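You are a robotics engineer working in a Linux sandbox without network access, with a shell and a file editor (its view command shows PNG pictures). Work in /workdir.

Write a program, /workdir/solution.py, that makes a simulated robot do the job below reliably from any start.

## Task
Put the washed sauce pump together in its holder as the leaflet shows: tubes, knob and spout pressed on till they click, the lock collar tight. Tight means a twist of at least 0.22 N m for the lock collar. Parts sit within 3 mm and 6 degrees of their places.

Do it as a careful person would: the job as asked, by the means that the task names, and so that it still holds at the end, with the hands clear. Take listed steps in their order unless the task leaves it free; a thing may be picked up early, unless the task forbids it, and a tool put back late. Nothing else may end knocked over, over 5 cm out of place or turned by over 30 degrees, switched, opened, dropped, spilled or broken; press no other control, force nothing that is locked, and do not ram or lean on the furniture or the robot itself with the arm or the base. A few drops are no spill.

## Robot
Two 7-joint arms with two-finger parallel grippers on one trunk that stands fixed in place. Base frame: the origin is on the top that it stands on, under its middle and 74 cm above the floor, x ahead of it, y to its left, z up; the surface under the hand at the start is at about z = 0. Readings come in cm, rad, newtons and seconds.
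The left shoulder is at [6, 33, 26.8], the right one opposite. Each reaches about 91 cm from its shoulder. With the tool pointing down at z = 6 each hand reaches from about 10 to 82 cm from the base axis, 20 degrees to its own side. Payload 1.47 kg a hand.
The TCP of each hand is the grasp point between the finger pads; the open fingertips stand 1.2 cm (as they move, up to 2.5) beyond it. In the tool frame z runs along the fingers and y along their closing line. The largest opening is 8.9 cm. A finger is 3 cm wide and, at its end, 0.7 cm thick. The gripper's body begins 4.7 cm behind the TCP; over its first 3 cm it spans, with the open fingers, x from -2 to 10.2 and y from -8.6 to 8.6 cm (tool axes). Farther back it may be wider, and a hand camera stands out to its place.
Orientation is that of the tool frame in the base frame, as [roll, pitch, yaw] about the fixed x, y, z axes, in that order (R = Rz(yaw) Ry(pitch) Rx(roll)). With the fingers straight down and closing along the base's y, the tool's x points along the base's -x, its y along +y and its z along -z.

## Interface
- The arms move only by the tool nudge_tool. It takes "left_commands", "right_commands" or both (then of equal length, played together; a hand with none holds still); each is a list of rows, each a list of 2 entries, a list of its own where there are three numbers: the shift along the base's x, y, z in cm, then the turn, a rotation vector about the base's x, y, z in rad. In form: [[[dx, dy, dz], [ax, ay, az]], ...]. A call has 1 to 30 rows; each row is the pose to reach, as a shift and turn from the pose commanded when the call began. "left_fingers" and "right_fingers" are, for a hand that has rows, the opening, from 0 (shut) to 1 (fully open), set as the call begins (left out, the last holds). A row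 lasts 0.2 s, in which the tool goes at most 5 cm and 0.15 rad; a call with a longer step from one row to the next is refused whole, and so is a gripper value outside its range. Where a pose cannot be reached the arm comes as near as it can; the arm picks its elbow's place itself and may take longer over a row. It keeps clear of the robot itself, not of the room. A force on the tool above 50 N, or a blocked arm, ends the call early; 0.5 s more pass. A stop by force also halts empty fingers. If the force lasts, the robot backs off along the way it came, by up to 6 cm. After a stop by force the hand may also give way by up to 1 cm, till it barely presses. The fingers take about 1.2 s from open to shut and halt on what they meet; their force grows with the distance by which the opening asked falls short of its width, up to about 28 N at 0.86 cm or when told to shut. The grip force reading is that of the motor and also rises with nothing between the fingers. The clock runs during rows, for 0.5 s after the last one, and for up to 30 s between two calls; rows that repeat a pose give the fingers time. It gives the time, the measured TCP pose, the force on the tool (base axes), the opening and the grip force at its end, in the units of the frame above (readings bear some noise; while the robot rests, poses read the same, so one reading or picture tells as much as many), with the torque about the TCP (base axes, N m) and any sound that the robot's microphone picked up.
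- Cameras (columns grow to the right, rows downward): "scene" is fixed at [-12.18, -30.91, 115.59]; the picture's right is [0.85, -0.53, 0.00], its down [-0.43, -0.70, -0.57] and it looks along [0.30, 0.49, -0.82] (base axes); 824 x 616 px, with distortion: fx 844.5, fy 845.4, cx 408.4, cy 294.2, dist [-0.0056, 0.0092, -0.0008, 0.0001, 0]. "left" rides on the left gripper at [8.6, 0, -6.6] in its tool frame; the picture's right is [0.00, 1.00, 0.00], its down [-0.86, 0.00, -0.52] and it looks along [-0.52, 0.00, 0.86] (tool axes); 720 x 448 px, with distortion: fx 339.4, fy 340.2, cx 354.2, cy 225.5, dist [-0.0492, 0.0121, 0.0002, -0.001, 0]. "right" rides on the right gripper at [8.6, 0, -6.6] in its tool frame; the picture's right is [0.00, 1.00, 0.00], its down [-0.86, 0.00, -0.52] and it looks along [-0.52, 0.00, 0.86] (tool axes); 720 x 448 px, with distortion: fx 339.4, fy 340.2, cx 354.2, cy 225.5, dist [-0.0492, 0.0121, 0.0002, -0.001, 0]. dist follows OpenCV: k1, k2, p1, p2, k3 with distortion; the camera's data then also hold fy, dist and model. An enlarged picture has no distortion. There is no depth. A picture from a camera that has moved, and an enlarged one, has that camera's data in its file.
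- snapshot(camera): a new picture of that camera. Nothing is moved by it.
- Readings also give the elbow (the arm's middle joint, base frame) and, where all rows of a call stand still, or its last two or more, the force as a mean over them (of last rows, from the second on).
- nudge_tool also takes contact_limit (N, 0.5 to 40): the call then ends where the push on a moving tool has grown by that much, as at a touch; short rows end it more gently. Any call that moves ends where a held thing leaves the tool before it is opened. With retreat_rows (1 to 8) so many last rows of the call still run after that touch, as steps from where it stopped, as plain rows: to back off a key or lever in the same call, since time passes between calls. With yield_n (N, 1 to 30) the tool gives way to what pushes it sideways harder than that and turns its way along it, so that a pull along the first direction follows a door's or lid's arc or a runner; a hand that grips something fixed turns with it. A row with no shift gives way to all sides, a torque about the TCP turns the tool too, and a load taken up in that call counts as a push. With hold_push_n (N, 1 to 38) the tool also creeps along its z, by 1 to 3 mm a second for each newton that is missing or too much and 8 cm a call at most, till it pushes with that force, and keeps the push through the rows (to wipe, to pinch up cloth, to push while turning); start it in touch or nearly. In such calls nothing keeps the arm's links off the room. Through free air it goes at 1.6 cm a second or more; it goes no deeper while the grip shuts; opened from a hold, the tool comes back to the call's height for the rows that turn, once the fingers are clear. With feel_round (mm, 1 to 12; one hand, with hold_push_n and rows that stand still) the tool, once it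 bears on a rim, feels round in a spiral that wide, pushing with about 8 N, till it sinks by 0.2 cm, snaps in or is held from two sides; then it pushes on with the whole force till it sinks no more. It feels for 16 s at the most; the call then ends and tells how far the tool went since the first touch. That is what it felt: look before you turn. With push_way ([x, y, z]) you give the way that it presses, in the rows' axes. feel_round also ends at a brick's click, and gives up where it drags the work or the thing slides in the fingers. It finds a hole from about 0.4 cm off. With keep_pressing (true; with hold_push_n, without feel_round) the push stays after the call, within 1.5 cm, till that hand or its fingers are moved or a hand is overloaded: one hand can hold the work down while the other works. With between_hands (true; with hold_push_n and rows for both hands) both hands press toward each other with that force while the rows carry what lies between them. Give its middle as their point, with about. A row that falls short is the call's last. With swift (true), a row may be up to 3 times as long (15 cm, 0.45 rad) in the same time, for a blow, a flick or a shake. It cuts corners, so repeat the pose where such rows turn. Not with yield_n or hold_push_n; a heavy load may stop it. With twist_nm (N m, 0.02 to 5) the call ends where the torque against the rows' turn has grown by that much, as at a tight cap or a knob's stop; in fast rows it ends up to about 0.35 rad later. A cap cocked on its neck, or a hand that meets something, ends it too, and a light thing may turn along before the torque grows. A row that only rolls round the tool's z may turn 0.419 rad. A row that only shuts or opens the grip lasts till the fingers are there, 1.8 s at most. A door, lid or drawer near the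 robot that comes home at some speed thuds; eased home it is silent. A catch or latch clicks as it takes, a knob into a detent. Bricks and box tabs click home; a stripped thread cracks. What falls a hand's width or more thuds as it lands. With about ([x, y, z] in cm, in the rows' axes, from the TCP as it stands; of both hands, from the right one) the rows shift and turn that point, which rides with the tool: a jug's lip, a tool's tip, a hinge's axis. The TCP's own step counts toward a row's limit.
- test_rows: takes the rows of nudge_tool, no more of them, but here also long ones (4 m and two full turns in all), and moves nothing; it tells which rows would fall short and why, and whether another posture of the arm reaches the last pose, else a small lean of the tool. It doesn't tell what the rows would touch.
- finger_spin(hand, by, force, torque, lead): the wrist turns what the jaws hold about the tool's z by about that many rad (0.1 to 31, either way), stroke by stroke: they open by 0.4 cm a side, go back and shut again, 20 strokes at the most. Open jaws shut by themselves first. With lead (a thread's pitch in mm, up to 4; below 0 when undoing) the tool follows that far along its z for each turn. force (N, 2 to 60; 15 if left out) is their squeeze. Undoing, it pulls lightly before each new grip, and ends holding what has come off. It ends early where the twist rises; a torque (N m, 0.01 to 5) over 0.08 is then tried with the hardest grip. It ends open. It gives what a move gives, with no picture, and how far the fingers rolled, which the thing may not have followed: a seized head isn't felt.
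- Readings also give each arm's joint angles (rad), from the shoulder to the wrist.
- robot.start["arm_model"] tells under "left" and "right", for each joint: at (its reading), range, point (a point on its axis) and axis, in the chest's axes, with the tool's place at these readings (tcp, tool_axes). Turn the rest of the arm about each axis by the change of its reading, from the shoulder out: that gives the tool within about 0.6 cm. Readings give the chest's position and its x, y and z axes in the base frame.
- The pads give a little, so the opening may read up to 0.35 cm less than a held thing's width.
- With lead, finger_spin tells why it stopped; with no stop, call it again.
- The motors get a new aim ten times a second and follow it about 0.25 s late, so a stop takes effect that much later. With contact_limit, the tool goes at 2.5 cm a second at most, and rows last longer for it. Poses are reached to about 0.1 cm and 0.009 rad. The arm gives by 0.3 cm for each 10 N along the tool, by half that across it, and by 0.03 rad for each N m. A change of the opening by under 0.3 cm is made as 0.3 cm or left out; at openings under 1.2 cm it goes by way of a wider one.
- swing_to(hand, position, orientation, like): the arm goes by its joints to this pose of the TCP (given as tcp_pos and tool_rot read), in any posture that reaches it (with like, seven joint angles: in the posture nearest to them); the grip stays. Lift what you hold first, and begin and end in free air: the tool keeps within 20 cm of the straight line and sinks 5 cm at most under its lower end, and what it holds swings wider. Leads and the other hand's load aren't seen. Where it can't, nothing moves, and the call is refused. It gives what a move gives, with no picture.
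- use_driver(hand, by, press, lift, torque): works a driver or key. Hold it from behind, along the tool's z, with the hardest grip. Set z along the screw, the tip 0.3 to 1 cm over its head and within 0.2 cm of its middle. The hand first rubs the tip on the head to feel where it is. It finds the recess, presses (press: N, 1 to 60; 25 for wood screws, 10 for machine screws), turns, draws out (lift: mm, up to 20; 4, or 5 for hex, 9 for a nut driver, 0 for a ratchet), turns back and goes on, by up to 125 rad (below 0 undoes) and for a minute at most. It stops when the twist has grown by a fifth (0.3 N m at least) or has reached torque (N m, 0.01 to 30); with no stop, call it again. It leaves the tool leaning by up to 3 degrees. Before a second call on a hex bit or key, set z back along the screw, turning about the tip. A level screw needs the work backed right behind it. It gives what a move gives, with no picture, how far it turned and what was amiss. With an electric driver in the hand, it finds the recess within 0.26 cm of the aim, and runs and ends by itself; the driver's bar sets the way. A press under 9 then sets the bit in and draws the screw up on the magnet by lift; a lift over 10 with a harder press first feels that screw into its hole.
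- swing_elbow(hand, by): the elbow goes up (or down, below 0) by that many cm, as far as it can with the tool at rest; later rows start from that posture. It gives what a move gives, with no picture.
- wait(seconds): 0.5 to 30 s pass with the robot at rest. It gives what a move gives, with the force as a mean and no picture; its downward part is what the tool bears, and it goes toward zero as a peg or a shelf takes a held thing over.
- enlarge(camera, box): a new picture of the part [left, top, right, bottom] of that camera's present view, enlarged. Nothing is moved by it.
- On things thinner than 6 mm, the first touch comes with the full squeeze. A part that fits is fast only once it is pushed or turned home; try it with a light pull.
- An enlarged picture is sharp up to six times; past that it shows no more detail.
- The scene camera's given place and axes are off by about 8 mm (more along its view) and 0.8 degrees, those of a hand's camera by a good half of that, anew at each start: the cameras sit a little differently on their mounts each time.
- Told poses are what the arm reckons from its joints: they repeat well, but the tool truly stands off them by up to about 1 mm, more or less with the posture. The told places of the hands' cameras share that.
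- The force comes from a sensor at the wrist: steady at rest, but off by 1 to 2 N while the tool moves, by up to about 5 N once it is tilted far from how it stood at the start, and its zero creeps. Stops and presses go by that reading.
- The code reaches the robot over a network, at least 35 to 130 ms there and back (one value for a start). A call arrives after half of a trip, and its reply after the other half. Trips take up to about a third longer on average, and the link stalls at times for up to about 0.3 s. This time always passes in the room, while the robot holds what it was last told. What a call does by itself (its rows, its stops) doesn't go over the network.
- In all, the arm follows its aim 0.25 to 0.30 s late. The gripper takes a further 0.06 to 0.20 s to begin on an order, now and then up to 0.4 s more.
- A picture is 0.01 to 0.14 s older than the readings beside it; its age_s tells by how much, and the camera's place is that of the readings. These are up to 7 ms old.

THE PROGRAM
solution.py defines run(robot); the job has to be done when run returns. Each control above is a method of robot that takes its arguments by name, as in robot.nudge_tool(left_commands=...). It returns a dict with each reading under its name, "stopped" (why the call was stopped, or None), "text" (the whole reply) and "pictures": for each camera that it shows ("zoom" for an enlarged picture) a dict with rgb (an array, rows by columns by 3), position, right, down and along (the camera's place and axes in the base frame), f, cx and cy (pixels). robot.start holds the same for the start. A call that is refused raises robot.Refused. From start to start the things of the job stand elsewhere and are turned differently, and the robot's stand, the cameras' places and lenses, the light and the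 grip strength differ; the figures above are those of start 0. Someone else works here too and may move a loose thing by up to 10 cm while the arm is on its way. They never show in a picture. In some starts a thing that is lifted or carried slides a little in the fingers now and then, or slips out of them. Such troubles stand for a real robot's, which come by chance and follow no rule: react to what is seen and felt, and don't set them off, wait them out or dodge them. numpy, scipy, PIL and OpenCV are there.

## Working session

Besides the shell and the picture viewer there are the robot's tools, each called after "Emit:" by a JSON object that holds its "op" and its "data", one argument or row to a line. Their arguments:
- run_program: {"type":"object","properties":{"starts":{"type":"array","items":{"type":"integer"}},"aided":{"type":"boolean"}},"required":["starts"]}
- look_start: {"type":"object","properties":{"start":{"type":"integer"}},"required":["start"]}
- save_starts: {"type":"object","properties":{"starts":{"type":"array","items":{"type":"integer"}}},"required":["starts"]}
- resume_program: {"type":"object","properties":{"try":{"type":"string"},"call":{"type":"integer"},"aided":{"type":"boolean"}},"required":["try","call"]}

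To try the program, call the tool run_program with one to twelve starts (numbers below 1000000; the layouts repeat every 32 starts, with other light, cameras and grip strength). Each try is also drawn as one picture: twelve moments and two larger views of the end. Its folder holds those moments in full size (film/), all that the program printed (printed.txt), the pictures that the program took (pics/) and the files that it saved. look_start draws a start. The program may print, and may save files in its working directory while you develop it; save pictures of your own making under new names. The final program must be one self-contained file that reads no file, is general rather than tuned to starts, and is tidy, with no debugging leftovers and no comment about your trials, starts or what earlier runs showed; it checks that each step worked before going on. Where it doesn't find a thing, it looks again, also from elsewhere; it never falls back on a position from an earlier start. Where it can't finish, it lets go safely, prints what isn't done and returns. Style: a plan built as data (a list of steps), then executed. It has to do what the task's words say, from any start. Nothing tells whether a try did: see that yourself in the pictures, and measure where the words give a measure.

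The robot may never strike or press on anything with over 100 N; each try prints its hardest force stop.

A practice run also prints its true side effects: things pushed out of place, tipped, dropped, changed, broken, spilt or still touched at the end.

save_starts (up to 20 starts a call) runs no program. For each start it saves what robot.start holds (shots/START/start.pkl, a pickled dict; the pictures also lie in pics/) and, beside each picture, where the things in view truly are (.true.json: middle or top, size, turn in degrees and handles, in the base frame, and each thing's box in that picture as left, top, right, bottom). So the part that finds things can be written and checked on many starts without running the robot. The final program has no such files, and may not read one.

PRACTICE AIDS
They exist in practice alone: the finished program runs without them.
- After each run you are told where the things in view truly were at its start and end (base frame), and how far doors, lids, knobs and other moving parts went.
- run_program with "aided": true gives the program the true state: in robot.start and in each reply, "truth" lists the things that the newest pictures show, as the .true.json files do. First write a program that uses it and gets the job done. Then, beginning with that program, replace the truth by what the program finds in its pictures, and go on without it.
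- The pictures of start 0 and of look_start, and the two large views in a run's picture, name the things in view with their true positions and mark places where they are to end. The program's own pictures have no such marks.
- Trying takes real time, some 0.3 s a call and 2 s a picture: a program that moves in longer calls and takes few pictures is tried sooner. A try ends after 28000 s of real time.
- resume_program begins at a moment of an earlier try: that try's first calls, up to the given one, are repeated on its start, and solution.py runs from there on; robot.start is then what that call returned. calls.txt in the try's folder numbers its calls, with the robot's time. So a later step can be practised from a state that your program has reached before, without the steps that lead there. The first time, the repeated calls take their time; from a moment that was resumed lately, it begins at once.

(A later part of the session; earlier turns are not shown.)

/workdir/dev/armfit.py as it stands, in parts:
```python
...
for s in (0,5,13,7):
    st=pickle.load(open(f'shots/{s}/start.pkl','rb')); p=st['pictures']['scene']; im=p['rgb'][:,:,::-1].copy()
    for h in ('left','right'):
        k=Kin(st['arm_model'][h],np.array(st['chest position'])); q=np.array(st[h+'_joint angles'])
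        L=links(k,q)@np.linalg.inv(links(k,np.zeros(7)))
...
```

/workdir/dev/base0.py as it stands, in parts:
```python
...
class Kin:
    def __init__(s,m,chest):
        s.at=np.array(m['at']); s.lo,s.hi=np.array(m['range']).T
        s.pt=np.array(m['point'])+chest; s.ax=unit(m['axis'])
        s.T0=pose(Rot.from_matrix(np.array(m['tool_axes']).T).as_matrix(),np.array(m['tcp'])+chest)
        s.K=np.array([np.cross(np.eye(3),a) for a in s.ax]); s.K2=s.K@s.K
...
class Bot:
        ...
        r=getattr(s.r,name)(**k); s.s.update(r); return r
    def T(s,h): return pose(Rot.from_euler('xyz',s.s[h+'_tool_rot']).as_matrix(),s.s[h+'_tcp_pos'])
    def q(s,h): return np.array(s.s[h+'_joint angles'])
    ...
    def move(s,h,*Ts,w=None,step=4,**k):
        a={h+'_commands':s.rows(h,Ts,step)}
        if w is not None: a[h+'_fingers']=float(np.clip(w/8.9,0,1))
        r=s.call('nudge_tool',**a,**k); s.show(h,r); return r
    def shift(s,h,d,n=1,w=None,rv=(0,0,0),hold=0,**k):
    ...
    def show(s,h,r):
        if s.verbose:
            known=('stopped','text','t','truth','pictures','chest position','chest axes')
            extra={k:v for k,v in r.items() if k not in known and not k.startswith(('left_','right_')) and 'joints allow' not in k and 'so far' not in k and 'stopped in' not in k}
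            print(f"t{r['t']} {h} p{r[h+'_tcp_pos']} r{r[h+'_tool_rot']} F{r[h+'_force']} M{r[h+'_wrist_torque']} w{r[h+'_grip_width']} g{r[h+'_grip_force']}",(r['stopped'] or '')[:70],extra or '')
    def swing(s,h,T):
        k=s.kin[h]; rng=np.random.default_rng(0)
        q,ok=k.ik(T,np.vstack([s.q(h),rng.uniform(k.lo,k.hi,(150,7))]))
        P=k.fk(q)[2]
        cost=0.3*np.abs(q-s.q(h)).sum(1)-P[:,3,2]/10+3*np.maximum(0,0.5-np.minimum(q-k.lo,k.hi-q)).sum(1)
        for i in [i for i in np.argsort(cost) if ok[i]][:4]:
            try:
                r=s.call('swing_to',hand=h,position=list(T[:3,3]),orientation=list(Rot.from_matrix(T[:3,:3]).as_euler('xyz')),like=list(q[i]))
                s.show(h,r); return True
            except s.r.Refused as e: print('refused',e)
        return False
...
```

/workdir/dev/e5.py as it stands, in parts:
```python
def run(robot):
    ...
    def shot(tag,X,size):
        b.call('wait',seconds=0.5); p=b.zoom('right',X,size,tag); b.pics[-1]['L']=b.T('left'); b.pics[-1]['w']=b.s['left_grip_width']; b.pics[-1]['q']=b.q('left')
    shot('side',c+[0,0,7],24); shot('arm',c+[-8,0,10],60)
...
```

View /workdir/dev/m0.png

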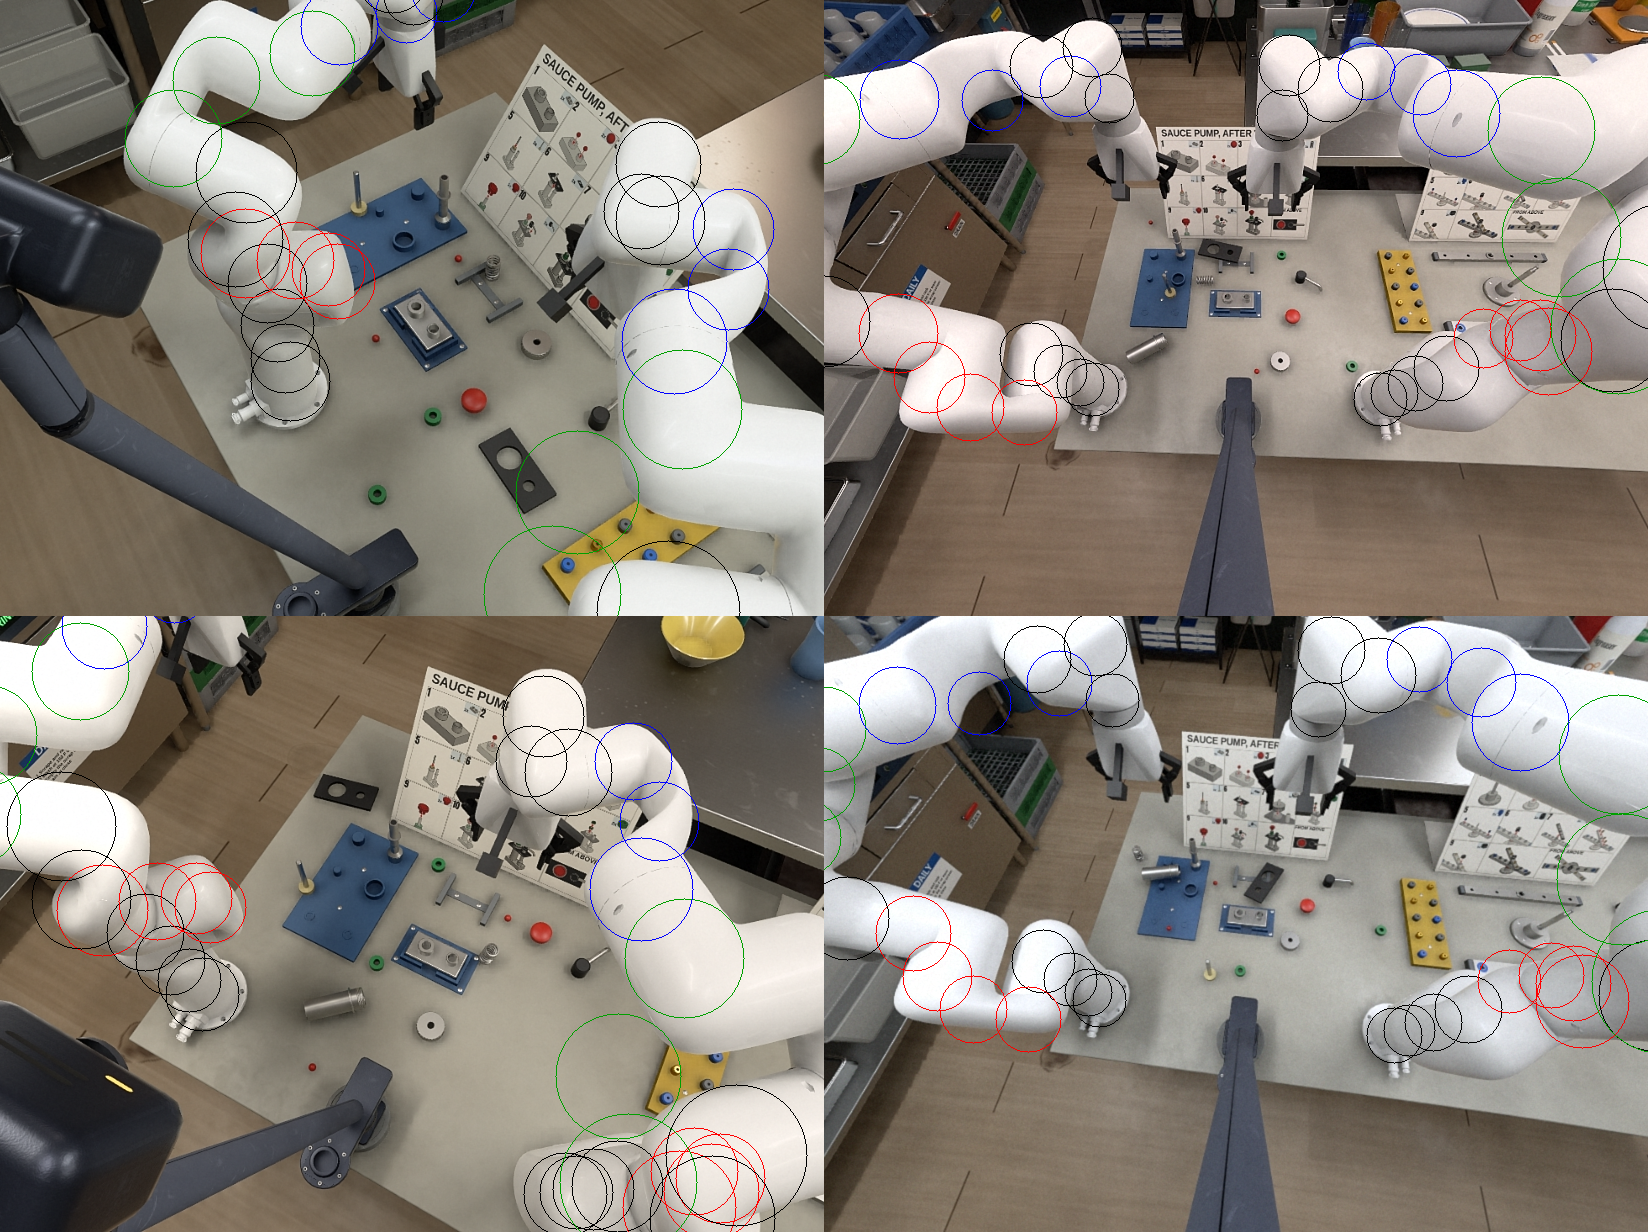

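```bash
mkdir -p /workdir/src && cd /workdir && cat > src/a_geometry.py <<'E'
"""Puts the sauce pump together in its holder.

The job is the list PLAN at the end of the file.  Things are found by fitting their known
shapes to the hand cameras' pictures, grasps and ways are checked against a height map of
what was found, and every step is checked before the next one begins.
Lengths are in cm, angles in rad, forces in N; poses are 4 x 4 matrices in the base frame.
"""
import itertools
from dataclasses import dataclass, field

import cv2
import numpy as np
from scipy.spatial.transform import Rotation

cv2.setNumThreads(1)
UP = np.array([0.0, 0.0, 1.0])


class Trouble(Exception):
    """A try at something did not work."""


# ---------------------------------------------------------------- poses

def unit(v):
    v = np.asarray(v)
    return v / (np.linalg.norm(v, axis=-1, keepdims=True) + 1e-9)


def rotation(vector):
    return Rotation.from_rotvec(vector).as_matrix()


def turn_between(A, B):
    """The rotation vector that takes the orientation of A to that of B."""
    return Rotation.from_matrix(B[..., :3, :3] @ np.swapaxes(A[..., :3, :3], -1, -2)).as_rotvec()


def pose(position=(0, 0, 0), axes=np.eye(3)):
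    position, axes = np.asarray(position, float), np.asarray(axes, float)
    T = np.zeros(np.broadcast_shapes(position.shape[:-1], axes.shape[:-2]) + (4, 4))
    T[..., :3, :3], T[..., :3, 3], T[..., 3, 3] = axes, position, 1
    return T


def inverse(T):
    return np.linalg.inv(T)


def apply(T, points):
    """Points (m, 3) under one pose or under a stack of poses."""
    return points @ np.swapaxes(T[..., :3, :3], -1, -2) + T[..., None, :3, 3]


def shifted(T, shift):
    return pose(T[..., :3, 3] + shift, T[..., :3, :3])


def turned(T, vector, about):
    """The pose turned by a rotation vector about a point."""
    R = rotation(vector)
    return pose(about + (R @ (T[..., :3, 3] - about)[..., None])[..., 0], R @ T[..., :3, :3])


def spin(angle):
    return rotation(np.multiply.outer(angle, UP))


def downward(yaw):
    """Tool axes with the fingers straight down and the camera toward the azimuth yaw."""
    return spin(yaw) @ np.diag([1.0, -1.0, -1.0])


def wrap(angle):
    return (angle + np.pi) % (2 * np.pi) - np.pi


def azimuth(v):
    return np.arctan2(v[..., 1], v[..., 0])


def lean(T):
    """The angle between a pose's z axis and the vertical."""
    return np.arccos(np.clip(T[..., 2, 2], -1, 1))


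def tipping(a, b):
    """The shortest rotation vector from the direction a to the direction b."""
    return unit(np.cross(a, b) + [1e-7, 0, 0]) * np.arccos(np.clip(np.sum(a * b, -1, keepdims=True), -1, 1))


def steps(a, b, spacing):
    return np.linspace(a, b, 1 + max(1, int(np.ceil(np.linalg.norm(np.subtract(b, a)) / spacing))))


def middles(a, b, spacing):
    marks = steps(a, b, spacing)
    return (marks[1:] + marks[:-1]) / 2


def circle(radius, spacing):
    """Unit vectors round z, as many as put points of that radius `spacing` apart."""
    angle = middles(0, 2 * np.pi, min(spacing / max(radius, 1e-3), 0.4))
    return np.c_[np.cos(angle), np.sin(angle), 0 * angle]
E
cat > src/b_shapes.py <<'E'


# ---------------------------------------------------------------- shapes

EDGE_SPACING = 0.3


class Lathe:
    """A body of revolution round z, given as rows of (z, outer radius, bore radius)."""

    def __init__(self, rows, colour=None, frame=pose()):
        self.z, self.outer, self.bore = np.array(rows, float).T
        self.z = self.z + 1e-6 * np.arange(len(rows))
        self.colour, self.frame = colour, frame
        reach = self.outer.max()
        self.low, self.high = np.array([-reach, -reach, self.z[0]]), np.array([reach, reach, self.z[-1]])
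        loop = np.r_[np.c_[self.outer, self.z], np.c_[self.bore, self.z][::-1]]
        self.loop = loop[np.linalg.norm(loop - np.roll(loop, 1, 0), axis=1) > 1e-3]

    def depth(self, p):
        """Positive inside the body."""
        r, z = np.hypot(p[..., 0], p[..., 1]), p[..., 2]
        bore = np.interp(z, self.z, self.bore)
        return np.minimum.reduce([np.interp(z, self.z, self.outer) - r, np.where(bore > 0, r - bore, 1),
                                  z - self.z[0], self.z[-1] - z])

    def skin(self, spacing):
        """Points of the surface and their normals."""
        found = []
        for a, b in zip(self.loop, np.roll(self.loop, -1, 0)):
            dr, dz = unit(b - a)
            for r, z in steps(a, b, spacing) if a[0] + b[0] > 0 else ():
                out = circle(r, spacing)
                found.append(np.stack([r * out + z * UP, dz * out - dr * UP], 1))
        return np.concatenate(found)

    def creases(self):
        """Points of the sharp edges: place, tangent and the normals of the two faces."""
        found = []
        for a, (r, z), b in zip(np.roll(self.loop, 1, 0), self.loop, np.roll(self.loop, -1, 0)):
            before, after = unit([r, z] - a), unit(b - [r, z])
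            if r > 0 and before @ after < 0.85 and before[0] * after[1] > before[1] * after[0]:
                out = circle(r, EDGE_SPACING)
                found.append(np.stack([r * out + z * UP, np.cross(UP, out), before[1] * out - before[0] * UP,
                                       after[1] * out - after[0] * UP], 1))
        return found

    def limbs(self):
        """Points of the axis where the wall is a cylinder: place, axis and signed radius."""
        return [(*z * UP, *UP, side * r) for r, r1, z0, z1 in zip(self.outer, self.outer[1:], self.z, self.z[1:])
                if r == r1 and z1 - z0 > 0.5 for z in middles(z0, z1, EDGE_SPACING) for side in (-1, 1)]


class Ball(Lathe):
    def __init__(self, radius, colour):
        angle = np.linspace(0, np.pi, 13)
        super().__init__(np.c_[radius * (1 - np.cos(angle)), radius * np.sin(angle).round(6), 0 * angle], colour)
        self.radius = radius

    def limbs(self):
        return [(*self.radius * UP, *way, self.radius) for way in circle(self.radius, EDGE_SPACING / 2)]


class Block:
    """A box between two corners, with round holes (x, radius) along z."""

    def __init__(self, low, high, colour=None, frame=pose(), holes=()):
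        self.low, self.high = np.minimum(low, high).astype(float), np.maximum(low, high).astype(float)
        self.colour, self.frame, self.holes = colour, frame, holes

    def depth(self, p):
        walls = [np.hypot(p[..., 0] - x, p[..., 1]) - r for x, r in self.holes]
        return np.minimum.reduce([np.minimum(p - self.low, self.high - p).min(-1)] + walls)

    def skin(self, spacing):
        found = []
        for k, (side, corner) in itertools.product(range(3), ((-1, self.low), (1, self.high))):
            marks = [[corner[k]] if j == k else steps(self.low[j], self.high[j], spacing) for j in range(3)]
            p = np.stack(np.meshgrid(*marks), -1).reshape(-1, 3)
            found.append(np.stack([p, 0 * p + side * np.eye(3)[k]], 1)[self.depth(p) > -1e-6])
        return np.concatenate(found)

    def creases(self):
        found, axes, ends = [], np.eye(3), {-1: self.low, 1: self.high}
        for (i, j, k), a, b in itertools.product(((0, 1, 2), (1, 2, 0), (2, 0, 1)), ends, ends):
            along = middles(self.low[k], self.high[k], max(1.5 * EDGE_SPACING, np.ptp([self.low[k], self.high[k]]) / 40))
            p = ends[a][i] * axes[i] + ends[b][j] * axes[j] + np.outer(along, axes[k])
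            found.append(np.stack(np.broadcast_arrays(p, axes[k], a * axes[i], b * axes[j]), 1))
        for (x, r), side in itertools.product(self.holes, ends):
            out = circle(r, EDGE_SPACING)
            p = r * out + [x, 0, ends[side][2]]
            found.append(np.stack(np.broadcast_arrays(p, np.cross(UP, out), -out, side * UP), 1))
        return found

    def limbs(self):
        return []


class Shape:
    """A rigid thing made of solids."""

    def __init__(self, *solids):
        self.solids, self.skins = solids, {}
        creases, limbs = [np.zeros((0, 4, 3))], [np.zeros((0, 7))]
        for solid in solids:
            R, p = solid.frame[:3, :3], solid.frame[:3, 3]
            creases += [crease @ R.T + np.outer([1, 0, 0, 0], p) for crease in solid.creases()]
            limb = np.reshape(solid.limbs(), (-1, 7))
            limbs.append(np.c_[limb[:, :3] @ R.T + p, limb[:, 3:6] @ R.T, limb[:, 6]])
        self.creases, self.limbs = np.concatenate(creases), np.concatenate(limbs)
        self.middle = (self.skin(1.0).min(0) + self.skin(1.0).max(0)) / 2
        self.reach = np.linalg.norm(self.skin(1.0) - self.middle, axis=1).max()

    def skin(self, spacing):
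        """Points of the surface."""
        if spacing not in self.skins:
            self.skins[spacing] = np.concatenate([apply(s.frame, s.skin(spacing)[:, 0]) for s in self.solids])
        return self.skins[spacing]

    def depth(self, p):
        return np.max([s.depth(apply(inverse(s.frame), p)) for s in self.solids], 0)

    def outline(self, eye, every=1):
        """Edge points as seen from eyes (n, 3): places, tangents and whether they face the eye."""
        crease, limb = self.creases[::every], self.limbs[::every]
        faces = [eye @ crease[:, k].T - np.sum(crease[:, 0] * crease[:, k], 1) for k in (2, 3)]
        sight = unit(eye[:, None] - limb[:, :3])
        across = unit(np.cross(limb[:, 3:6], sight))
        rim = limb[:, :3] + limb[:, 6:] * across
        places = np.concatenate([np.broadcast_to(crease[:, 0], (len(eye), len(crease), 3)), rim], 1)
        tangents = np.concatenate([np.broadcast_to(crease[:, 1], (len(eye), len(crease), 3)),
                                   np.cross(sight, across)], 1)
        return places, tangents, np.c_[np.maximum(*faces) > 0, np.ones(rim.shape[:2], bool)]

    def hides(self, points, eye):
        """Which points have this shape between themselves and the eye."""
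        hidden = np.zeros(len(points), bool)
        for solid in self.solids:
            p, e = np.split(apply(inverse(solid.frame), np.r_[points, [eye]]), [-1])
            ray = e - p + 1e-9
            a, b = (solid.low - p) / ray, (solid.high - p) / ray
            enter, leave = np.minimum(a, b).max(1).clip(0), np.maximum(a, b).min(1).clip(None, 1)
            hit = np.flatnonzero((leave > enter) & ~hidden)
            along = np.linspace(enter[hit], leave[hit], 26)[1:-1, :, None]
            hidden[hit] = solid.depth(p[hit] + along * ray[hit]).max(0, initial=0) > 0.025
        return hidden


def post(x, y, rows, colour=None):
    return Lathe(rows, colour, pose((x, y, 0)))


def rod(start, end, radius, colour=None):
    way = np.subtract(end, start)
    return Lathe([(0, radius, 0), (np.linalg.norm(way), radius, 0)], colour,
                 pose(start, rotation(tipping(UP, unit(way)))))


# A part's frame lies in the middle of its lower end, with z up as it is built in.  The
# station's frame lies on the table under the foot's middle, with y toward the rack.
BIG, SMALL = (0.0, 2.0), (0.0, -3.0)
TUBE_PEG = (14.5, 16.0, 0.8)
LEAFLET_FACE = pose(axes=rotation([0, np.radians(20), 0]))
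SHAPES = {
    "ball": Shape(Ball(0.65, "red")),
    "barrel": Shape(Lathe([(0, 1.8, 1.5), (7.6, 1.8, 1.5), (7.6, 2.2, 1.5), (7.9, 2.2, 1.5), (7.9, 1.8, 1.5),
                           (9.9, 1.8, 1.5)], "steel")),
    "tube": Shape(Lathe([(0, 1.4, 1.15), (1.5, 1.4, 1.15), (2.0, 0.8, 0.6), (7.6, 0.8, 0.6), (7.6, 1.2, 0.6),
                         (7.9, 1.2, 0.6), (7.9, 0.8, 0.6), (12, 0.8, 0.6)], "steel")),
    "spring": Shape(Lathe([(0, 1.25, 1.05), (4.5, 1.25, 1.05)], "coil")),
    "plunger": Shape(Lathe([(0, 1.44, 0), (1, 1.44, 0)], "yellow"),
                     Lathe([(1, 0.5, 0), (9.85, 0.5, 0), (10, 0.35, 0)], "steel")),
    "cover": Shape(Block((-6, -2.8, 0), (6, 2.8, 0.8), "black", holes=((-2, 1.88), (3, 0.88)))),
    "collar": Shape(Lathe([(0, 2.3, 1.85), (1.3, 2.3, 1.85), (1.3, 2.3, 0.58), (1.7, 2.3, 0.58)], "steel")),
    "ring": Shape(Lathe([(0, 1.3, 0.56), (1.2, 1.3, 0.56)], "green")),
    "knob": Shape(Lathe([(0, 1.1, 0.5), (1.5, 1.1, 0.5), (1.5, 1.9, 0), (2.4, 1.9, 0), (2.7, 1.3, 0),
                         (2.9, 0, 0)], "red")),
    "spout": Shape(Lathe([(0, 1.4, 0.85), (1.5, 1.4, 0.85), (1.5, 1.4, 0), (2.75, 1.4, 0), (3.1, 1.05, 0)], "black"),
                   rod((1.4, 0, 2.2), (5.7, 0, 2.2), 0.45, "steel"), rod((5.7, 0, 2.2), (6.7, 0, 1.1), 0.45, "steel")),
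    "foot": Shape(Block((-2.5, -5, 0.4), (2.5, 5, 2.6)),
                  post(*BIG, [(2.6, 1.42, 0.8), (3.98, 1.42, 0.8), (4.1, 1.3, 0.8)]),
                  post(*SMALL, [(2.6, 1.1, 0.83), (3.98, 1.1, 0.83), (4.1, 0.97, 0.83)])),
    "station": Shape(Block((-3.7, -6.5, 0), (3.7, 6.5, 0.4), "blue"), Block((-3, -5.5, 0.4), (3, 5.5, 1.8), "blue"),
                     Block((-8, 12.6, 0), (17, 27.4, 0.8), "blue"),
                     post(7, 16, [(0.8, 1.9, 1.55), (2.0, 1.9, 1.55)], "blue"),
                     post(15, 24, [(0.8, 1.2, 0), (2.3, 1.2, 0)], "blue"),
                     post(7, 24, [(0.8, 0.7, 0), (2.3, 0.7, 0)], "blue"),
                     post(*TUBE_PEG[:2], [(0.8, 1.1, 0), (2.3, 1.1, 0)], "blue"),
                     Block((9.8, 3.7, 0), (16.2, 4.7, 1.2)), Block((9.8, -4.7, 0), (16.2, -3.7, 1.2)),
                     Block((12.3, -3.7, 0), (13.7, 3.7, 0.3))),
    "leaflet": Shape(Block((0, -21, 0), (0.1, 21, 28.2), frame=LEAFLET_FACE),
                     Block((0, -21, 0), (0.1, 21, 28.2), frame=pose((19.3, 0, 0), LEAFLET_FACE[:3, :3].T))),
    "mast": Shape(Lathe([(0, 5, 0), (9, 5, 0)]), Block((-10, -2.7, 9), (8.2, 2.7, 11.5))),
}


@dataclass(eq=False)
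class Thing:
    """Something on the table: its kind and its pose."""
    kind: str
    T: np.ndarray

    @property
    def shape(self):
        return SHAPES[self.kind]

    @property
    def middle(self):
        return apply(self.T, self.shape.middle[None])[0]

    def points(self, spacing):
        return apply(self.T, self.shape.skin(spacing))


class Relief:
    """The heights of things as seen from above."""
    CELL, LOW, SIZE = 0.1, np.array([-16.0, -64.0]), (1024, 1536)

    def __init__(self, things):
        points = np.concatenate([thing.points(0.14) for thing in things] + [np.zeros((1, 3))])
        self.maps = {0: np.zeros(self.SIZE, np.float32)}
        np.maximum.at(self.maps[0], self.cells(points, self.CELL, self.SIZE), points[:, 2].astype(np.float32))

    def cells(self, points, cell, size):
        return tuple(((points[..., k] - self.LOW[k]) / cell).astype(int).clip(0, size[k] - 1) for k in (0, 1))

    def top(self, points, radius):
        """The greatest height within about that radius of the points."""
        pool = 2 ** max(0, int(np.log2(radius / self.CELL / 2.5)))
        if radius not in self.maps:
            coarse = cv2.dilate(self.maps[0], np.ones((pool, pool)), anchor=(0, 0))[::pool, ::pool]
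            width = 1 + 2 * round(radius / self.CELL / pool)
            self.maps[radius] = cv2.dilate(coarse, cv2.getStructuringElement(cv2.MORPH_ELLIPSE, (width, width)))
        return self.maps[radius][self.cells(points, self.CELL * pool, self.maps[radius].shape)]

    def gap(self, points, radius):
        """The least height of each set of points (..., m, 3) over what lies within the radius."""
        return (points[..., 2] - self.top(points, radius)).min(-1)
E
cat > src/c_arm.py <<'E'


# ---------------------------------------------------------------- the arms

WIDEST = 8.9
SINK = 5.0          # how far a swing may dip
# Balls round the links of the left arm stretched upward: link, x, y, z from the shoulder, radius.
LINK_BALLS = np.array([
    (0, 0, 0, -27, 6.3), (0, 0, 0, -21, 5), (0, 0, 0, -16, 4.8), (1, 0, 0, -10, 4.8), (1, 0, 0, -5, 4.8),
    (1, 0, 0, 0, 5), (2, 0, -8.5, 0, 5), (2, 0, -8.5, 6, 4.4), (2, 0, -5, 12, 4.6), (2, 0, 0, 16, 5),
    (3, 1, 0, 22, 5), (3, 5.2, 0, 29.3, 5), (4, 5.2, 8, 29.3, 4.8), (4, 1, 7, 35, 4.4), (4, -2.5, 0, 41, 4.4),
    (5, -2.5, 0, 47, 4.2), (5, -2.5, 4.5, 53, 3.5), (5, -2.5, 7, 58, 3), (5, -2.5, 6.5, 63.5, 3.8),
    (6, -2.5, 0, 63.5, 4.2), (6, -10.1, 0, 64, 4.2), (6, -10.1, 0, 70, 4)])
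# Balls round the gripper: x, y, z in the tool frame, radius.
HAND_BALLS = np.array([(0, 0, -14, 4.2), (0, -2, -8.5, 3.4), (0, 2, -8.5, 3.4), (8.8, 0, -8.5, 2.6),
                       (6, 0, -12, 1.8), (-4.5, 0, -10, 2), (0, -5.5, -5.5, 2), (0, 5.5, -5.5, 2),
                       (0, -2, -1, 1.7), (0, 2, -1, 1.7)])
HAND_BODY = (Block((-2.2, -5.1, -8), (2.8, 5.1, -4.7)), Block((-3.8, -5.1, -18), (3.8, 5.1, -8)),
             Block((-5.8, -1.9, -12.2), (-3.3, 1.9, -8.1)), Block((3, -1.5, -13.8), (10, 1.5, -10)),
             Block((6.9, -2.3, -10.5), (10.8, 2.3, -5.8)))


def tip(width):
    """How far the fingertips stand beyond the TCP at this opening."""
    return np.sqrt(5.5 ** 2 - (width / 2 - 0.9) ** 2) - 3.0


def finger_blocks(width):
    """The fingers' plates and ribs at an opening, and the knuckles and links behind them."""
    y, z = width / 2, tip(width)
    near = [(1.6, y + 0.7, z - 4.3, z), (0.8, y + 1.4, z - 4.3, z - 1.1)]
    far = [(1.5, y + 2.1, z - 5.8, z - 4.3), (1.4, 5.3 + 0.39 * width, -8, -3.4)]
    return [[Block((-x, side * y, back), (x, side * out, front)) for x, out, back, front in group for side in (-1, 1)]
            for group in (near, far)]


class Hand:
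    """Points of the gripper at an opening, and of what it holds, in the tool frame."""

    def __init__(self, width, load=np.zeros((0, 3))):
        near, far = finger_blocks(width)
        self.fingers = np.concatenate([block.skin(0.45)[:, 0] for block in near])
        self.body = np.concatenate([block.skin(1.4)[:, 0] for block in (*far, *HAND_BODY)])
        self.bulk = np.concatenate([self.body, load] + [block.skin(1.4)[:, 0] for block in near])

    def clears(self, relief, tools, margin):
        """For each tool pose, whether the gripper can come straight down to it with this margin."""
        fits = relief.gap(apply(tools, self.fingers), margin) > 0.14
        fits[fits] = relief.gap(apply(tools[fits], self.body), margin + 0.6) > 0.4 + margin / 2
        return fits


class Arm:
    """One arm: its kinematics, its readings and its moves."""

    def __init__(self, rig, side):
        self.rig, self.side = rig, side
        model, chest = rig.readings["arm_model"][side], np.array(rig.readings["chest position"])
        self.at, (self.lowest, self.highest) = np.array(model["at"]), np.array(model["range"]).T
        self.pivots, self.axes = np.array(model["point"]) + chest, unit(model["axis"])
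        self.crosses = np.cross(np.eye(3), self.axes[:, None])
        self.tcp = pose(model["tcp"] + chest, Rotation.from_matrix(np.transpose(model["tool_axes"])).as_matrix())
        self.shoulder = self.pivots[0]
        self.sign = np.sign(self.shoulder[1])
        link = LINK_BALLS[:, 0].astype(int)
        stretched = inverse(self.frames(np.zeros((1, 7)))[0, link])
        centres = apply(stretched, (self.shoulder + LINK_BALLS[:, 1:4] * [1, self.sign, 1])[:, None])[:, 0]
        self.centres = np.r_[centres, apply(self.tcp, HAND_BALLS[:, :3])]
        self.link, self.radii = np.r_[link, [8] * len(HAND_BALLS)], np.r_[LINK_BALLS[:, 4], HAND_BALLS[:, 3]]
        self.pairs = np.nonzero(self.link[:, None] + 3 <= self.link)
        self.aim = self.tool        # the pose last commanded
        self.load = None            # the thing held, with its pose in the tool frame

    # -- readings

    def read(self, name):
        return np.array(self.rig.readings[f"{self.side}_{name}"])

    @property
    def tool(self):
        return pose(self.read("tcp_pos"), Rotation.from_euler("xyz", self.read("tool_rot")).as_matrix())

    @property
    def joints(self):
        return self.read("joint angles")

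    @property
    def width(self):
        return float(self.read("grip_width"))

    @property
    def hand(self):
        return Hand(self.width, self.load.points(1.0)) if self.load else Hand(self.width)

    # -- kinematics

    def frames(self, q):
        """For postures (n, 7), how the base and each link have moved from the model's posture."""
        angle = (q - self.at)[..., None, None]
        R = np.eye(3) + np.sin(angle) * self.crosses + (1 - np.cos(angle)) * (self.crosses @ self.crosses)
        moves = pose(self.pivots - (R @ self.pivots[..., None])[..., 0], R)
        frames = np.tile(np.eye(4), (len(q), 8, 1, 1))
        for j in range(7):
            frames[:, j + 1] = frames[:, j] @ moves[:, j]
        return frames

    def solve(self, goals, q, rounds):
        """Postures near q for tool poses, and whether they reach them."""
        for _ in range(rounds):
            frames = self.frames(q)
            tool, R = frames[:, 7] @ self.tcp, frames[:, :7, :3, :3]
            axes = (R @ self.axes[..., None])[..., 0]
            pivots = (R @ self.pivots[..., None])[..., 0] + frames[:, :7, :3, 3]
            error = np.c_[(goals[..., :3, 3] - tool[:, :3, 3]) / 30, turn_between(tool, goals)]
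            J = np.concatenate([np.cross(axes, tool[:, None, :3, 3] - pivots) / 30, axes], 2)
            change = (J @ np.linalg.solve(np.swapaxes(J, 1, 2) @ J + 5e-4 * np.eye(6), error[..., None]))[..., 0]
            change /= np.maximum(1, np.abs(change).max(1, keepdims=True) / 0.6)
            q = np.clip(q + change, self.lowest + 0.06, self.highest - 0.06)
        return q, np.linalg.norm(error, axis=1) < 5e-3

    def balls(self, q):
        frames = self.frames(q)[:, np.minimum(self.link, 7)]
        return (frames[..., :3, :3] @ self.centres[..., None])[..., 0] + frames[..., :3, 3]

    def room(self, q, relief):
        """For postures, the least distance of the arm from itself, the rest of the robot and the things."""
        balls, (i, j) = self.balls(q), self.pairs
        own = np.linalg.norm(balls[:, i] - balls[:, j], axis=2) - self.radii[i] - self.radii[j]
        others, radii = self.rig.balls_beside(self)
        beside = np.linalg.norm(balls[:, 6:, None] - others, axis=3) - self.radii[6:, None] - radii
        links = (self.link > 1) & (self.link < 8)
        above = balls[:, links, 2] - self.radii[links] - relief.top(balls[:, links], 6.0)
        return np.minimum.reduce([own.min(1), beside.min((1, 2)), above.min(1)])

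    def postures(self, goals, relief):
        """For each tool pose, the postures that reach it freely with their costs, the best first."""
        toward = -self.sign * azimuth(goals[:, :3, 3] - self.shoulder)
        plain = [(0, -0.3, 0, 2.0, 0, 1.4, roll) for roll in (-2, 0, 2)]
        scattered = np.random.default_rng(0).uniform([-2, -1.6, -2.2, 1.2, -3, -1.4, -2.6],
                                                     [2, 1.2, 2.2, 2.9, 3, 2.4, 2.6], (28, 7))
        seeds = np.r_[plain, scattered] + np.outer(toward, np.eye(7)[0])[:, None]
        seeds = np.concatenate([seeds, np.tile(self.joints, (len(goals), 1, 1))], 1)
        q, good = self.solve(np.repeat(goals, seeds.shape[1], 0), seeds.reshape(-1, 7), 22)
        room = np.full(len(q), -1.0)
        room[good] = self.room(q[good], relief)
        slack = np.minimum(q - self.lowest, self.highest - q)
        cost = (0.6 * (4 - room).clip(0) + 4 * (0.4 - slack).clip(0).sum(1) + 3 * (0.4 - np.abs(q[:, 5])).clip(0)
                + 0.05 * (45 - self.balls(q)[:, 11, 2]).clip(0) + 0.15 * np.abs(q[:, [2, 4]]).sum(1))
        cost[room < 0.8] = np.inf
        return [[(c[k], p[k]) for k in np.argsort(c) if c[k] < np.inf]
                for c, p in zip(cost.reshape(len(goals), -1), q.reshape(len(goals), -1, 7))]

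    def follow(self, path, q, relief):
        """The posture in which the arm would end a path of tool poses, or None if it cannot follow."""
        passed = [q]
        for goal in path:
            q, good = self.solve(goal[None], passed[-1][None], 4)
            if not good[0] or np.abs(q[0] - passed[-1]).max() > 0.7:
                return None
            passed.append(q[0])
        return passed[-1] if self.room(np.array(passed[1:]), relief).min() > 0.5 else None

    # -- paths

    def line(self, start, *ends):
        """Tool poses a row apart along straight lines."""
        path = []
        for end in ends:
            shift, turn = end[:3, 3] - start[:3, 3], turn_between(start, end)
            parts = steps(0, 1, 1 / max(np.linalg.norm(shift) / 3.5, np.linalg.norm(turn) / 0.13, 1))[1:, None]
            path.extend(pose(start[:3, 3] + parts * shift, rotation(parts * turn) @ start[:3, :3]))
            start = end
        return path

    def arc(self, start, end, laps):
        """Tool poses round the shoulder from start to end, the wrist making so many more laps."""
        ends = []
        for T in (start, end):
            out, tilt = T[:3, 3] - self.shoulder, tipping(-UP, T[:3, 2])
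            yaw = azimuth(rotation(-tilt) @ T[:3, 0])
            ends.append(np.r_[np.hypot(*out[:2]), azimuth(out), T[2, 3], yaw - azimuth(out),
                              spin(-azimuth(out)) @ tilt])
        change = ends[1] - ends[0]
        change[3] = wrap(change[3]) + 2 * np.pi * laps
        rows = max(np.linalg.norm([change[0], change[1] * max(ends[0][0], ends[1][0]), change[2]]) / 3.5,
                   (np.hypot(change[1] + change[3], np.linalg.norm(change[4:]))
                    + abs(change[1]) * max(np.linalg.norm(e[4:]) for e in ends)) / 0.13, 1)
        k = ends[0] + steps(0, 1, 1 / rows)[:, None] * change
        places = self.shoulder * [1, 1, 0] + np.c_[k[:, 0] * np.cos(k[:, 1]), k[:, 0] * np.sin(k[:, 1]), k[:, 2]]
        return pose(places, spin(k[:, 1]) @ rotation(k[:, 4:]) @ downward(k[:, 3]))

    def crossing(self, start, end, laps, hand, relief, floor):
        """A path up, over everything on the way and no lower than floor, and down again."""
        arc = self.arc(start, end, laps)
        points = apply(arc, hand.bulk)
        needed = arc[:, 2, 3] + np.maximum(2 - relief.gap(points, 2.6), floor - points[..., 2].min(1))
        rising, falling = np.maximum.accumulate(needed), np.maximum.accumulate(needed[::-1])[::-1]
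        near = np.abs(np.arange(len(arc))[:, None] - np.arange(len(arc))).clip(1) - 1
        arc[:, 2, 3] = np.maximum(arc[:, 2, 3], (np.minimum(rising, falling) - 2.0 * near).max(1))
        return self.line(start, *arc, end)

    def ways_out(self, start, hand):
        """Paths from a pose to where a swing is safe."""
        lift = max(0, 23.5 + SINK - apply(start, hand.bulk)[:, 2].min())
        out = (start[:3, 3] - self.shoulder) * [1, 1, 0]
        inward = out * (np.clip(np.linalg.norm(out), 26, 55) / np.linalg.norm(out) - 1)
        yield self.line(start, shifted(start, lift * UP))
        yield self.line(start, shifted(start, lift / 2 * UP), shifted(start, lift * UP + inward))

    # -- moves

    def rows(self, path):
        path = np.array(path)
        return np.stack([path[:, :3, 3] - self.aim[:3, 3], turn_between(self.aim, path)], 1).tolist()

    def can_run(self, path):
        path = path[::-1][::1 + (len(path) - 1) // 30][::-1]
        try:
            reply = self.rig.robot.test_rows(**{f"{self.side}_commands": self.rows(path)})
        except self.rig.robot.Refused:
            return False
        return "every row is in reach" in reply["text"]

    def run(self, path, width=None, **options):
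        """Plays tool poses as rows; gives the last reply."""
        if width is not None:
            options[f"{self.side}_fingers"] = float(np.clip(width / WIDEST, 0, 1))
        for first in range(0, len(path), 30):
            part = path[first:first + 30]
            reply = self.rig.call("nudge_tool", **{f"{self.side}_commands": self.rows(part)}, **options)
            short = any("out of reach" in name for name in reply)
            if short or reply["stopped"]:
                self.aim = self.tool
                return {**reply, "stopped": reply["stopped"] or "out of reach"}
            self.aim = part[-1]
        return reply

    def move(self, *ends, **options):
        return self.run(self.line(self.aim, *ends), **options)

    def travel(self, path):
        """Plays a path through free air."""
        stopped = self.run(path)["stopped"]
        self.check_load()
        if stopped:
            raise Trouble(f"the {self.side} arm was stopped: {stopped}")

    def check_load(self):
        if self.load and (self.width < 0.5 or self.read("grip_force") < 8):
            raise Trouble(f"the {self.load.kind} left the fingers")

    def fingers(self, width):
        self.run([self.aim], width)

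    def settle(self, goal, point=np.zeros(3)):
        """Brings a point of the tool frame as closely as possible to where it lies at the goal."""
        for _ in range(3):
            error = (apply(goal, point[None]) - apply(self.tool, point[None]))[0]
            if np.linalg.norm(error[:2]) < 0.035 and abs(error[2]) < 0.08:
                break
            self.move(shifted(self.aim, 0.7 * error))
        self.aim = goal

    def go(self, goal, relief, then=(), floor=0.0):
        """Takes the tool to a pose from which it can go on through the poses `then`; False if it cannot."""
        hand, onward = self.hand, self.line(goal, *then)
        for laps in sorted((-1, 0, 1), key=abs):
            path = self.crossing(self.aim, goal, laps, hand, relief, floor)
            if self.follow(path + onward, self.joints, relief) is not None and self.can_run(path + onward):
                self.travel(path)
                return True
        tried = []
        for _, q in self.postures(np.array([goal, *then][-1:]), relief)[0]:
            if len(tried) < 4 and all(np.abs(q - other).max() > 0.5 for other in tried):
                for way in self.ways_out(goal, hand):
                    above = self.follow(onward[::-1] + [goal] + way, q, relief)
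                    if above is not None:
                        tried.append(q)
                        if self.swing(way[-1], above, relief):
                            path = self.line(self.aim, *way[::-1], goal)
                            if self.can_run(path + onward):
                                self.travel(path)
                                return True
                        break
        return False

    def swing(self, goal, q, relief):
        """Rises and goes by the joints to a posture; False if that is not safe or not possible."""
        hand = self.hand
        for way in self.ways_out(self.aim, hand):
            start = self.follow(way, self.joints, relief)
            if start is None:
                continue
            tools = self.frames(np.linspace(start, q, 25))[:, 7] @ self.tcp
            if relief.gap(apply(tools, hand.bulk), 2.6).min() < 1.5 or not self.can_run(way):
                continue
            self.travel(way)
            try:
                reply = self.rig.call("swing_to", hand=self.side, position=goal[:3, 3].tolist(), like=q.tolist(),
                                      orientation=Rotation.from_matrix(goal[:3, :3]).as_euler("xyz").tolist())
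            except self.rig.robot.Refused:
                return False
            self.aim = self.tool if reply["stopped"] else goal
            self.check_load()
            return not reply["stopped"]
        return False


class Rig:
    """The robot with its latest readings."""

    def __init__(self, robot):
        self.robot, self.readings = robot, dict(robot.start)
        self.pole = np.linspace((-6, 0, 10), robot.start["pictures"]["scene"]["position"], 30)
        self.left, self.right = Arm(self, "left"), Arm(self, "right")
        self.heard = []

    def call(self, name, **arguments):
        reply = getattr(self.robot, name)(**arguments)
        self.readings.update(reply)
        self.heard.append(str(reply.get("heard") or ""))
        return reply

    def other(self, arm):
        return self.right if arm is self.left else self.left

    def balls_beside(self, arm):
        """Centres and radii of balls round the other arm and the scene camera's pole."""
        other = self.other(arm)
        return np.r_[other.balls(other.joints[None])[0], self.pole], np.r_[other.radii, [2.8] * len(self.pole)]
E
cat > dev/lib.py <<'E'
import glob,sys,os,types,pickle,json
def load(files=None,extra=''):
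    src=''.join(open(f).read() for f in (files or sorted(glob.glob('/workdir/src/[a-z]_*.py'))))+extra
    open('/tmp/_sol.py','w').write(src)
    m=types.ModuleType('sol'); sys.modules['sol']=m; exec(compile(src,'/tmp/_sol.py','exec'),m.__dict__); return m
E
python - <<'E'
import sys,time; sys.path.insert(0,'/workdir/dev')
from lib import *
import numpy as np
np.set_printoptions(precision=2,suppress=True,linewidth=160)
t=time.time(); S=load(); print('load',time.time()-t)
for k,s in S.SHAPES.items(): print(k,len(s.creases),len(s.limbs),s.middle,s.reach)
class R: start=pickle.load(open('/workdir/shots/0/start.pkl','rb'))
rig=S.Rig(R); a=rig.left
t=time.time(); rel=S.Relief([S.Thing('station',S.pose((30,31.5,0))),S.Thing('leaflet',S.pose((51.7,31.5,0))),S.Thing('mast',S.pose())]); print(time.time()-t)
t=time.time(); rel=S.Relief([S.Thing('station',S.pose((30,31.5,0))),S.Thing('leaflet',S.pose((51.7,31.5,0))),S.Thing('mast',S.pose())]); print(time.time()-t)
print(a.frames(a.joints[None])[0,7]@a.tcp, a.tool)
print(a.room(np.array([a.joints,[1.115, -1.428, -1.023, 2.834, -1.007, 1.593, -2.538],[ 1.737,-1.22,-2.051,3.014,-0.55,-0.527,-1.23 ]]),rel))
t=time.time()
for xy in [(30,33.5),(22,34),(18,34),(15,40),(13,33),(30,3),(34,-33)]:
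    G=S.pose((*xy,3),S.downward(np.linspace(0,2*np.pi,8,endpoint=False)))
    P=a.postures(G,rel); print(xy,[ (len(p),round(p[0][0],1)) if p else 0 for p in P], next((p[0][1] for p in P if p),None))
print(time.time()-t)
E
```

```text
load 0.3887012004852295
ball 0 28 [0.   0.   0.65] 0.650006
barrel 234 66 [0.   0.   4.95] 5.2671173093074595
tube 186 78 [0. 0. 6.] 6.161172128744031
spring 98 32 [0.   0.   2.25] 2.5739079723253995
plunger 110 68 [0. 0. 5.] 5.20323072715414
cover 286 0 [0.  0.  0.4] 6.633249580710799
collar 169 10 [0.   0.   0.85] 2.452040487023461
ring 88 10 [0.  0.  0.6] 1.4317823158567962
knob 120 20 [0.   0.   1.45] 2.1242648022316453
spout 164 62 [2.83 0.   1.55] 4.485057399478852
foot 387 20 [0.   0.   2.25] 5.888336242097678
station 1194 46 [ 4.5  10.45  1.15] 21.092060144755898
leaflet 648 0 [ 9.7   0.   13.25] 26.656803236750914
mast 446 62 [-0.9   0.    5.75] 11.097860154101781
0.09704160690307617
0.024237394332885742
[[-1.    0.    0.   38.99]
 [ 0.    1.    0.   50.25]
 [-0.    0.   -1.   30.04]
 [ 0.    0.    0.    1.  ]] [[-1.   -0.   -0.   38.98]
 [-0.    1.    0.   50.22]
 [ 0.    0.   -1.   29.99]
 [ 0.    0.    0.    1.  ]]
[6.66 6.65 6.33]
(30, 33.5) [(21, np.float64(0.5)), (14, np.float64(1.2)), (17, np.float64(0.5)), (14, np.float64(0.6)), (18, np.float64(0.5)), (17, np.float64(0.5)), (16, np.float64(0.6)), (20, np.float64(0.6))] [ 1.89 -0.71 -1.6   2.69  2.02 -0.81 -1.91]
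(22, 34) [(1, np.float64(2.0)), (2, np.float64(1.2)), (2, np.float64(3.4)), (3, np.float64(1.3)), 0, (5, np.float64(1.7)), (4, np.float64(1.8)), (2, np.float64(2.3))] [ 1.62 -0.81 -1.32  2.99  1.95 -0.85 -1.71]
(18, 34) [0, (1, np.float64(2.3)), 0, (1, np.float64(3.0)), 0, 0, 0, (2, np.float64(3.9))] [ 0.99 -0.34 -0.77  3.    2.58 -0.45 -1.59]
(15, 40) [(1, np.float64(4.1)), 0, (2, np.float64(3.4)), 0, 0, 0, (2, np.float64(3.5)), 0] [-1.   -0.22  0.25  2.97 -2.99 -0.39  2.25]
(13, 33) [0, 0, 0, 0, 0, 0, 0, 0] None
(30, 3) [(16, np.float64(0.0)), (13, np.float64(0.0)), (11, np.float64(0.0)), (8, np.float64(0.4)), (9, np.float64(0.0)), (11, np.float64(0.0)), (16, np.float64(0.0)), (15, np.float64(0.0))] [ 0.87  0.13  0.02  2.56 -0.01  0.45  0.9 ]
(34, -33) [(10, np.float64(0.9)), (10, np.float64(1.0)), (8, np.float64(1.0)), (5, np.float64(1.2)), (8, np.float64(1.0)), (9, np.float64(1.0)), (11, np.float64(1.0)), (13, np.float64(1.0))] [ 0.93  1.31  0.72  0.67 -0.72  1.32  1.37]
0.32053208351135254
```

```bash
cd /workdir && python - <<'E'
import pickle,numpy as np
from scipy.spatial.transform import Rotation as Rot
np.set_printoptions(precision=3,suppress=True,linewidth=160)
P=pickle.load(open('runs/006_start0/pics.pkl','rb'))
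for p in P[:47]:
    if p['tag'].endswith('z') and p is not P[12] and p is not P[20]: continue
    C=np.eye(4); C[:3,:3]=np.array([p['right'],p['down'],p['along']]).T; C[:3,3]=p['position']
    M=np.linalg.inv(p['T'])@C
    d=C[:3,3]-(p['T']@[8.6,0,-6.6,1])[:3]
    print(p['tag'],p['T'][:3,3],M[:3,3],'world diff',d,Rot.from_matrix(M[:3,:3]).as_euler('xyz',degrees=True),round(p['f']),round(p['cx'],1),round(p['cy'],1))
E
```

```text
spin [36.   38.03 24.08] [ 8.763 -0.01  -6.572] world diff [-0.163 -0.01  -0.027] [-31.083  -0.012  89.835] 339 354.2 225.5
spin [35.95 38.   23.91] [ 8.737  0.103 -6.585] world diff [-0.171 -0.011 -0.016] [-31.032   0.016  89.802] 339 354.2 225.5
spin [35.98 38.   24.03] [ 8.671  0.152 -6.59 ] world diff [-0.161 -0.045 -0.01 ] [-31.141   0.085  89.892] 339 354.2 225.5
spin [35.99 37.97 24.12] [ 8.649  0.157 -6.57 ] world diff [-0.161 -0.031 -0.03 ] [-31.11    0.118  89.886] 339 354.2 225.5
spin [35.93 38.1  24.26] [ 8.64   0.139 -6.586] world diff [-0.143 -0.026 -0.014] [-31.142   0.155  89.849] 339 354.2 225.5
spin [35.9  38.12 24.26] [ 8.632  0.147 -6.596] world diff [-0.149 -0.019 -0.004] [-31.139   0.154  89.87 ] 339 354.2 225.5
spin [35.8  38.17 24.35] [ 8.641  0.136 -6.586] world diff [-0.139 -0.029 -0.014] [-31.133   0.169  89.853] 339 354.2 225.5
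cal [41.97 30.04 32.07] [ 8.773  0.006 -6.552] world diff [-0.173  0.006 -0.047] [-31.099   0.012  89.865] 339 354.2 225.5
cal [42.04 44.95 32.02] [ 8.771 -0.003 -6.619] world diff [-0.169 -0.003 -0.033] [-31.024   0.084  89.902] 339 354.2 225.5
cal [43.95 20.05 31.99] [ 8.762 -0.015 -6.54 ] world diff [-0.172 -0.016 -0.009] [-31.066   0.012  89.932] 339 354.2 225.5
cal [35.93 49.98 20.03] [ 8.704  0.114 -6.601] world diff [-0.152 -0.026  0.   ] [-31.088   0.132  89.859] 339 354.2 225.5
foot [30.   37.38 16.22] [ 8.648 -0.112 -6.616] world diff [-0.112  0.05   0.009] [-31.103  -0.031  89.827] 339 354.2 225.5
footz [30.   37.38 16.22] [ 8.648 -0.112 -6.616] world diff [-0.112  0.05   0.009] [-31.103  -0.031  89.827] 1188 358.5 223.2
foot [29.92 25.64 16.29] [ 8.624  0.133 -6.571] world diff [-0.133 -0.019 -0.033] [-31.134   0.113  89.903] 339 354.2 225.5
foot [29.99 34.96 17.06] [ 8.61   0.111 -6.604] world diff [-0.111 -0.007  0.009] [-31.163  -0.017  89.781] 339 354.2 225.5
foot [33.26 22.47 16.31] [ 8.624  0.122 -6.569] world diff [-0.11  -0.055 -0.037] [-31.221   0.142  89.971] 339 354.2 225.5
tube [35.31 58.34 23.96] [ 8.76  -0.108 -6.659] world diff [-0.193  0.061  0.003] [-31.037  -0.064  89.87 ] 339 354.2 225.5
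tubez [35.31 58.34 23.96] [ 8.753 -0.115 -6.657] world diff [-0.193  0.051  0.003] [-31.037  -0.064  89.87 ] 1018 360.1 227.9
plunger [22.74 64.51 21.65] [ 8.764 -0.065 -6.629] world diff [-0.175  0.025 -0.027] [-31.015  -0.008  89.876] 339 354.2 225.5
barrel [14.66 58.78 16.16] [ 8.475 -0.001 -6.669] world diff [-0.143  0.001  0.001] [-31.276  -0.082  89.826] 339 354.2 225.5
barrel [22.54 57.18 15.77] [ 8.498  0.055 -6.591] world diff [-0.115 -0.017 -0.002] [-31.181   0.048  89.85 ] 339 354.2 225.5
spring [42.94 26.93 14.55] [ 8.714  0.12  -6.598] world diff [-0.15  -0.062 -0.035] [-31.153   0.116  89.92 ] 339 354.2 225.5
collar [40.11 13.49 11.76] [ 8.702  0.124 -6.606] world diff [-0.157 -0.025 -0.024] [-31.073   0.101  89.892] 339 354.2 225.5
knob [30.19  7.59 13.47] [ 8.637  0.135 -6.573] world diff [-0.129 -0.049 -0.038] [-31.096   0.119  89.901] 339 354.2 225.5
spout [46.63 11.63 13.84] [ 8.681 -0.139 -6.61 ] world diff [-0.15   0.055 -0.014] [-31.092  -0.115  89.891] 339 354.2 225.5
spout [51.45  4.03 15.63] [ 8.75   0.038 -6.548] world diff [-0.157  0.037  0.027] [-31.037  -0.112  89.853] 339 354.2 225.5
cover [31.57  3.63 14.43] [ 8.74   0.004 -6.509] world diff [-0.167  0.004 -0.011] [-31.003  -0.145  89.836] 339 354.2 225.5
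ring [25.58 11.82 11.53] [ 8.584  0.149 -6.549] world diff [-0.144 -0.048 -0.045] [-31.181   0.075  89.915] 339 354.2 225.5
mast [18.08  3.19 30.02] [ 8.533 -0.045 -6.535] world diff [-0.087  0.031 -0.047] [-31.19    0.074  89.89 ] 339 354.2 225.5
rack [39.12 52.96 26.77] [ 8.741 -0.019 -6.531] world diff [-0.157 -0.019  0.007] [-31.026  -0.049  89.833] 339 354.2 225.5
rest [46.34 31.58 17.12] [ 8.732 -0.003 -6.537] world diff [-0.147 -0.003  0.009] [-31.009  -0.165  89.844] 339 354.2 225.5
```

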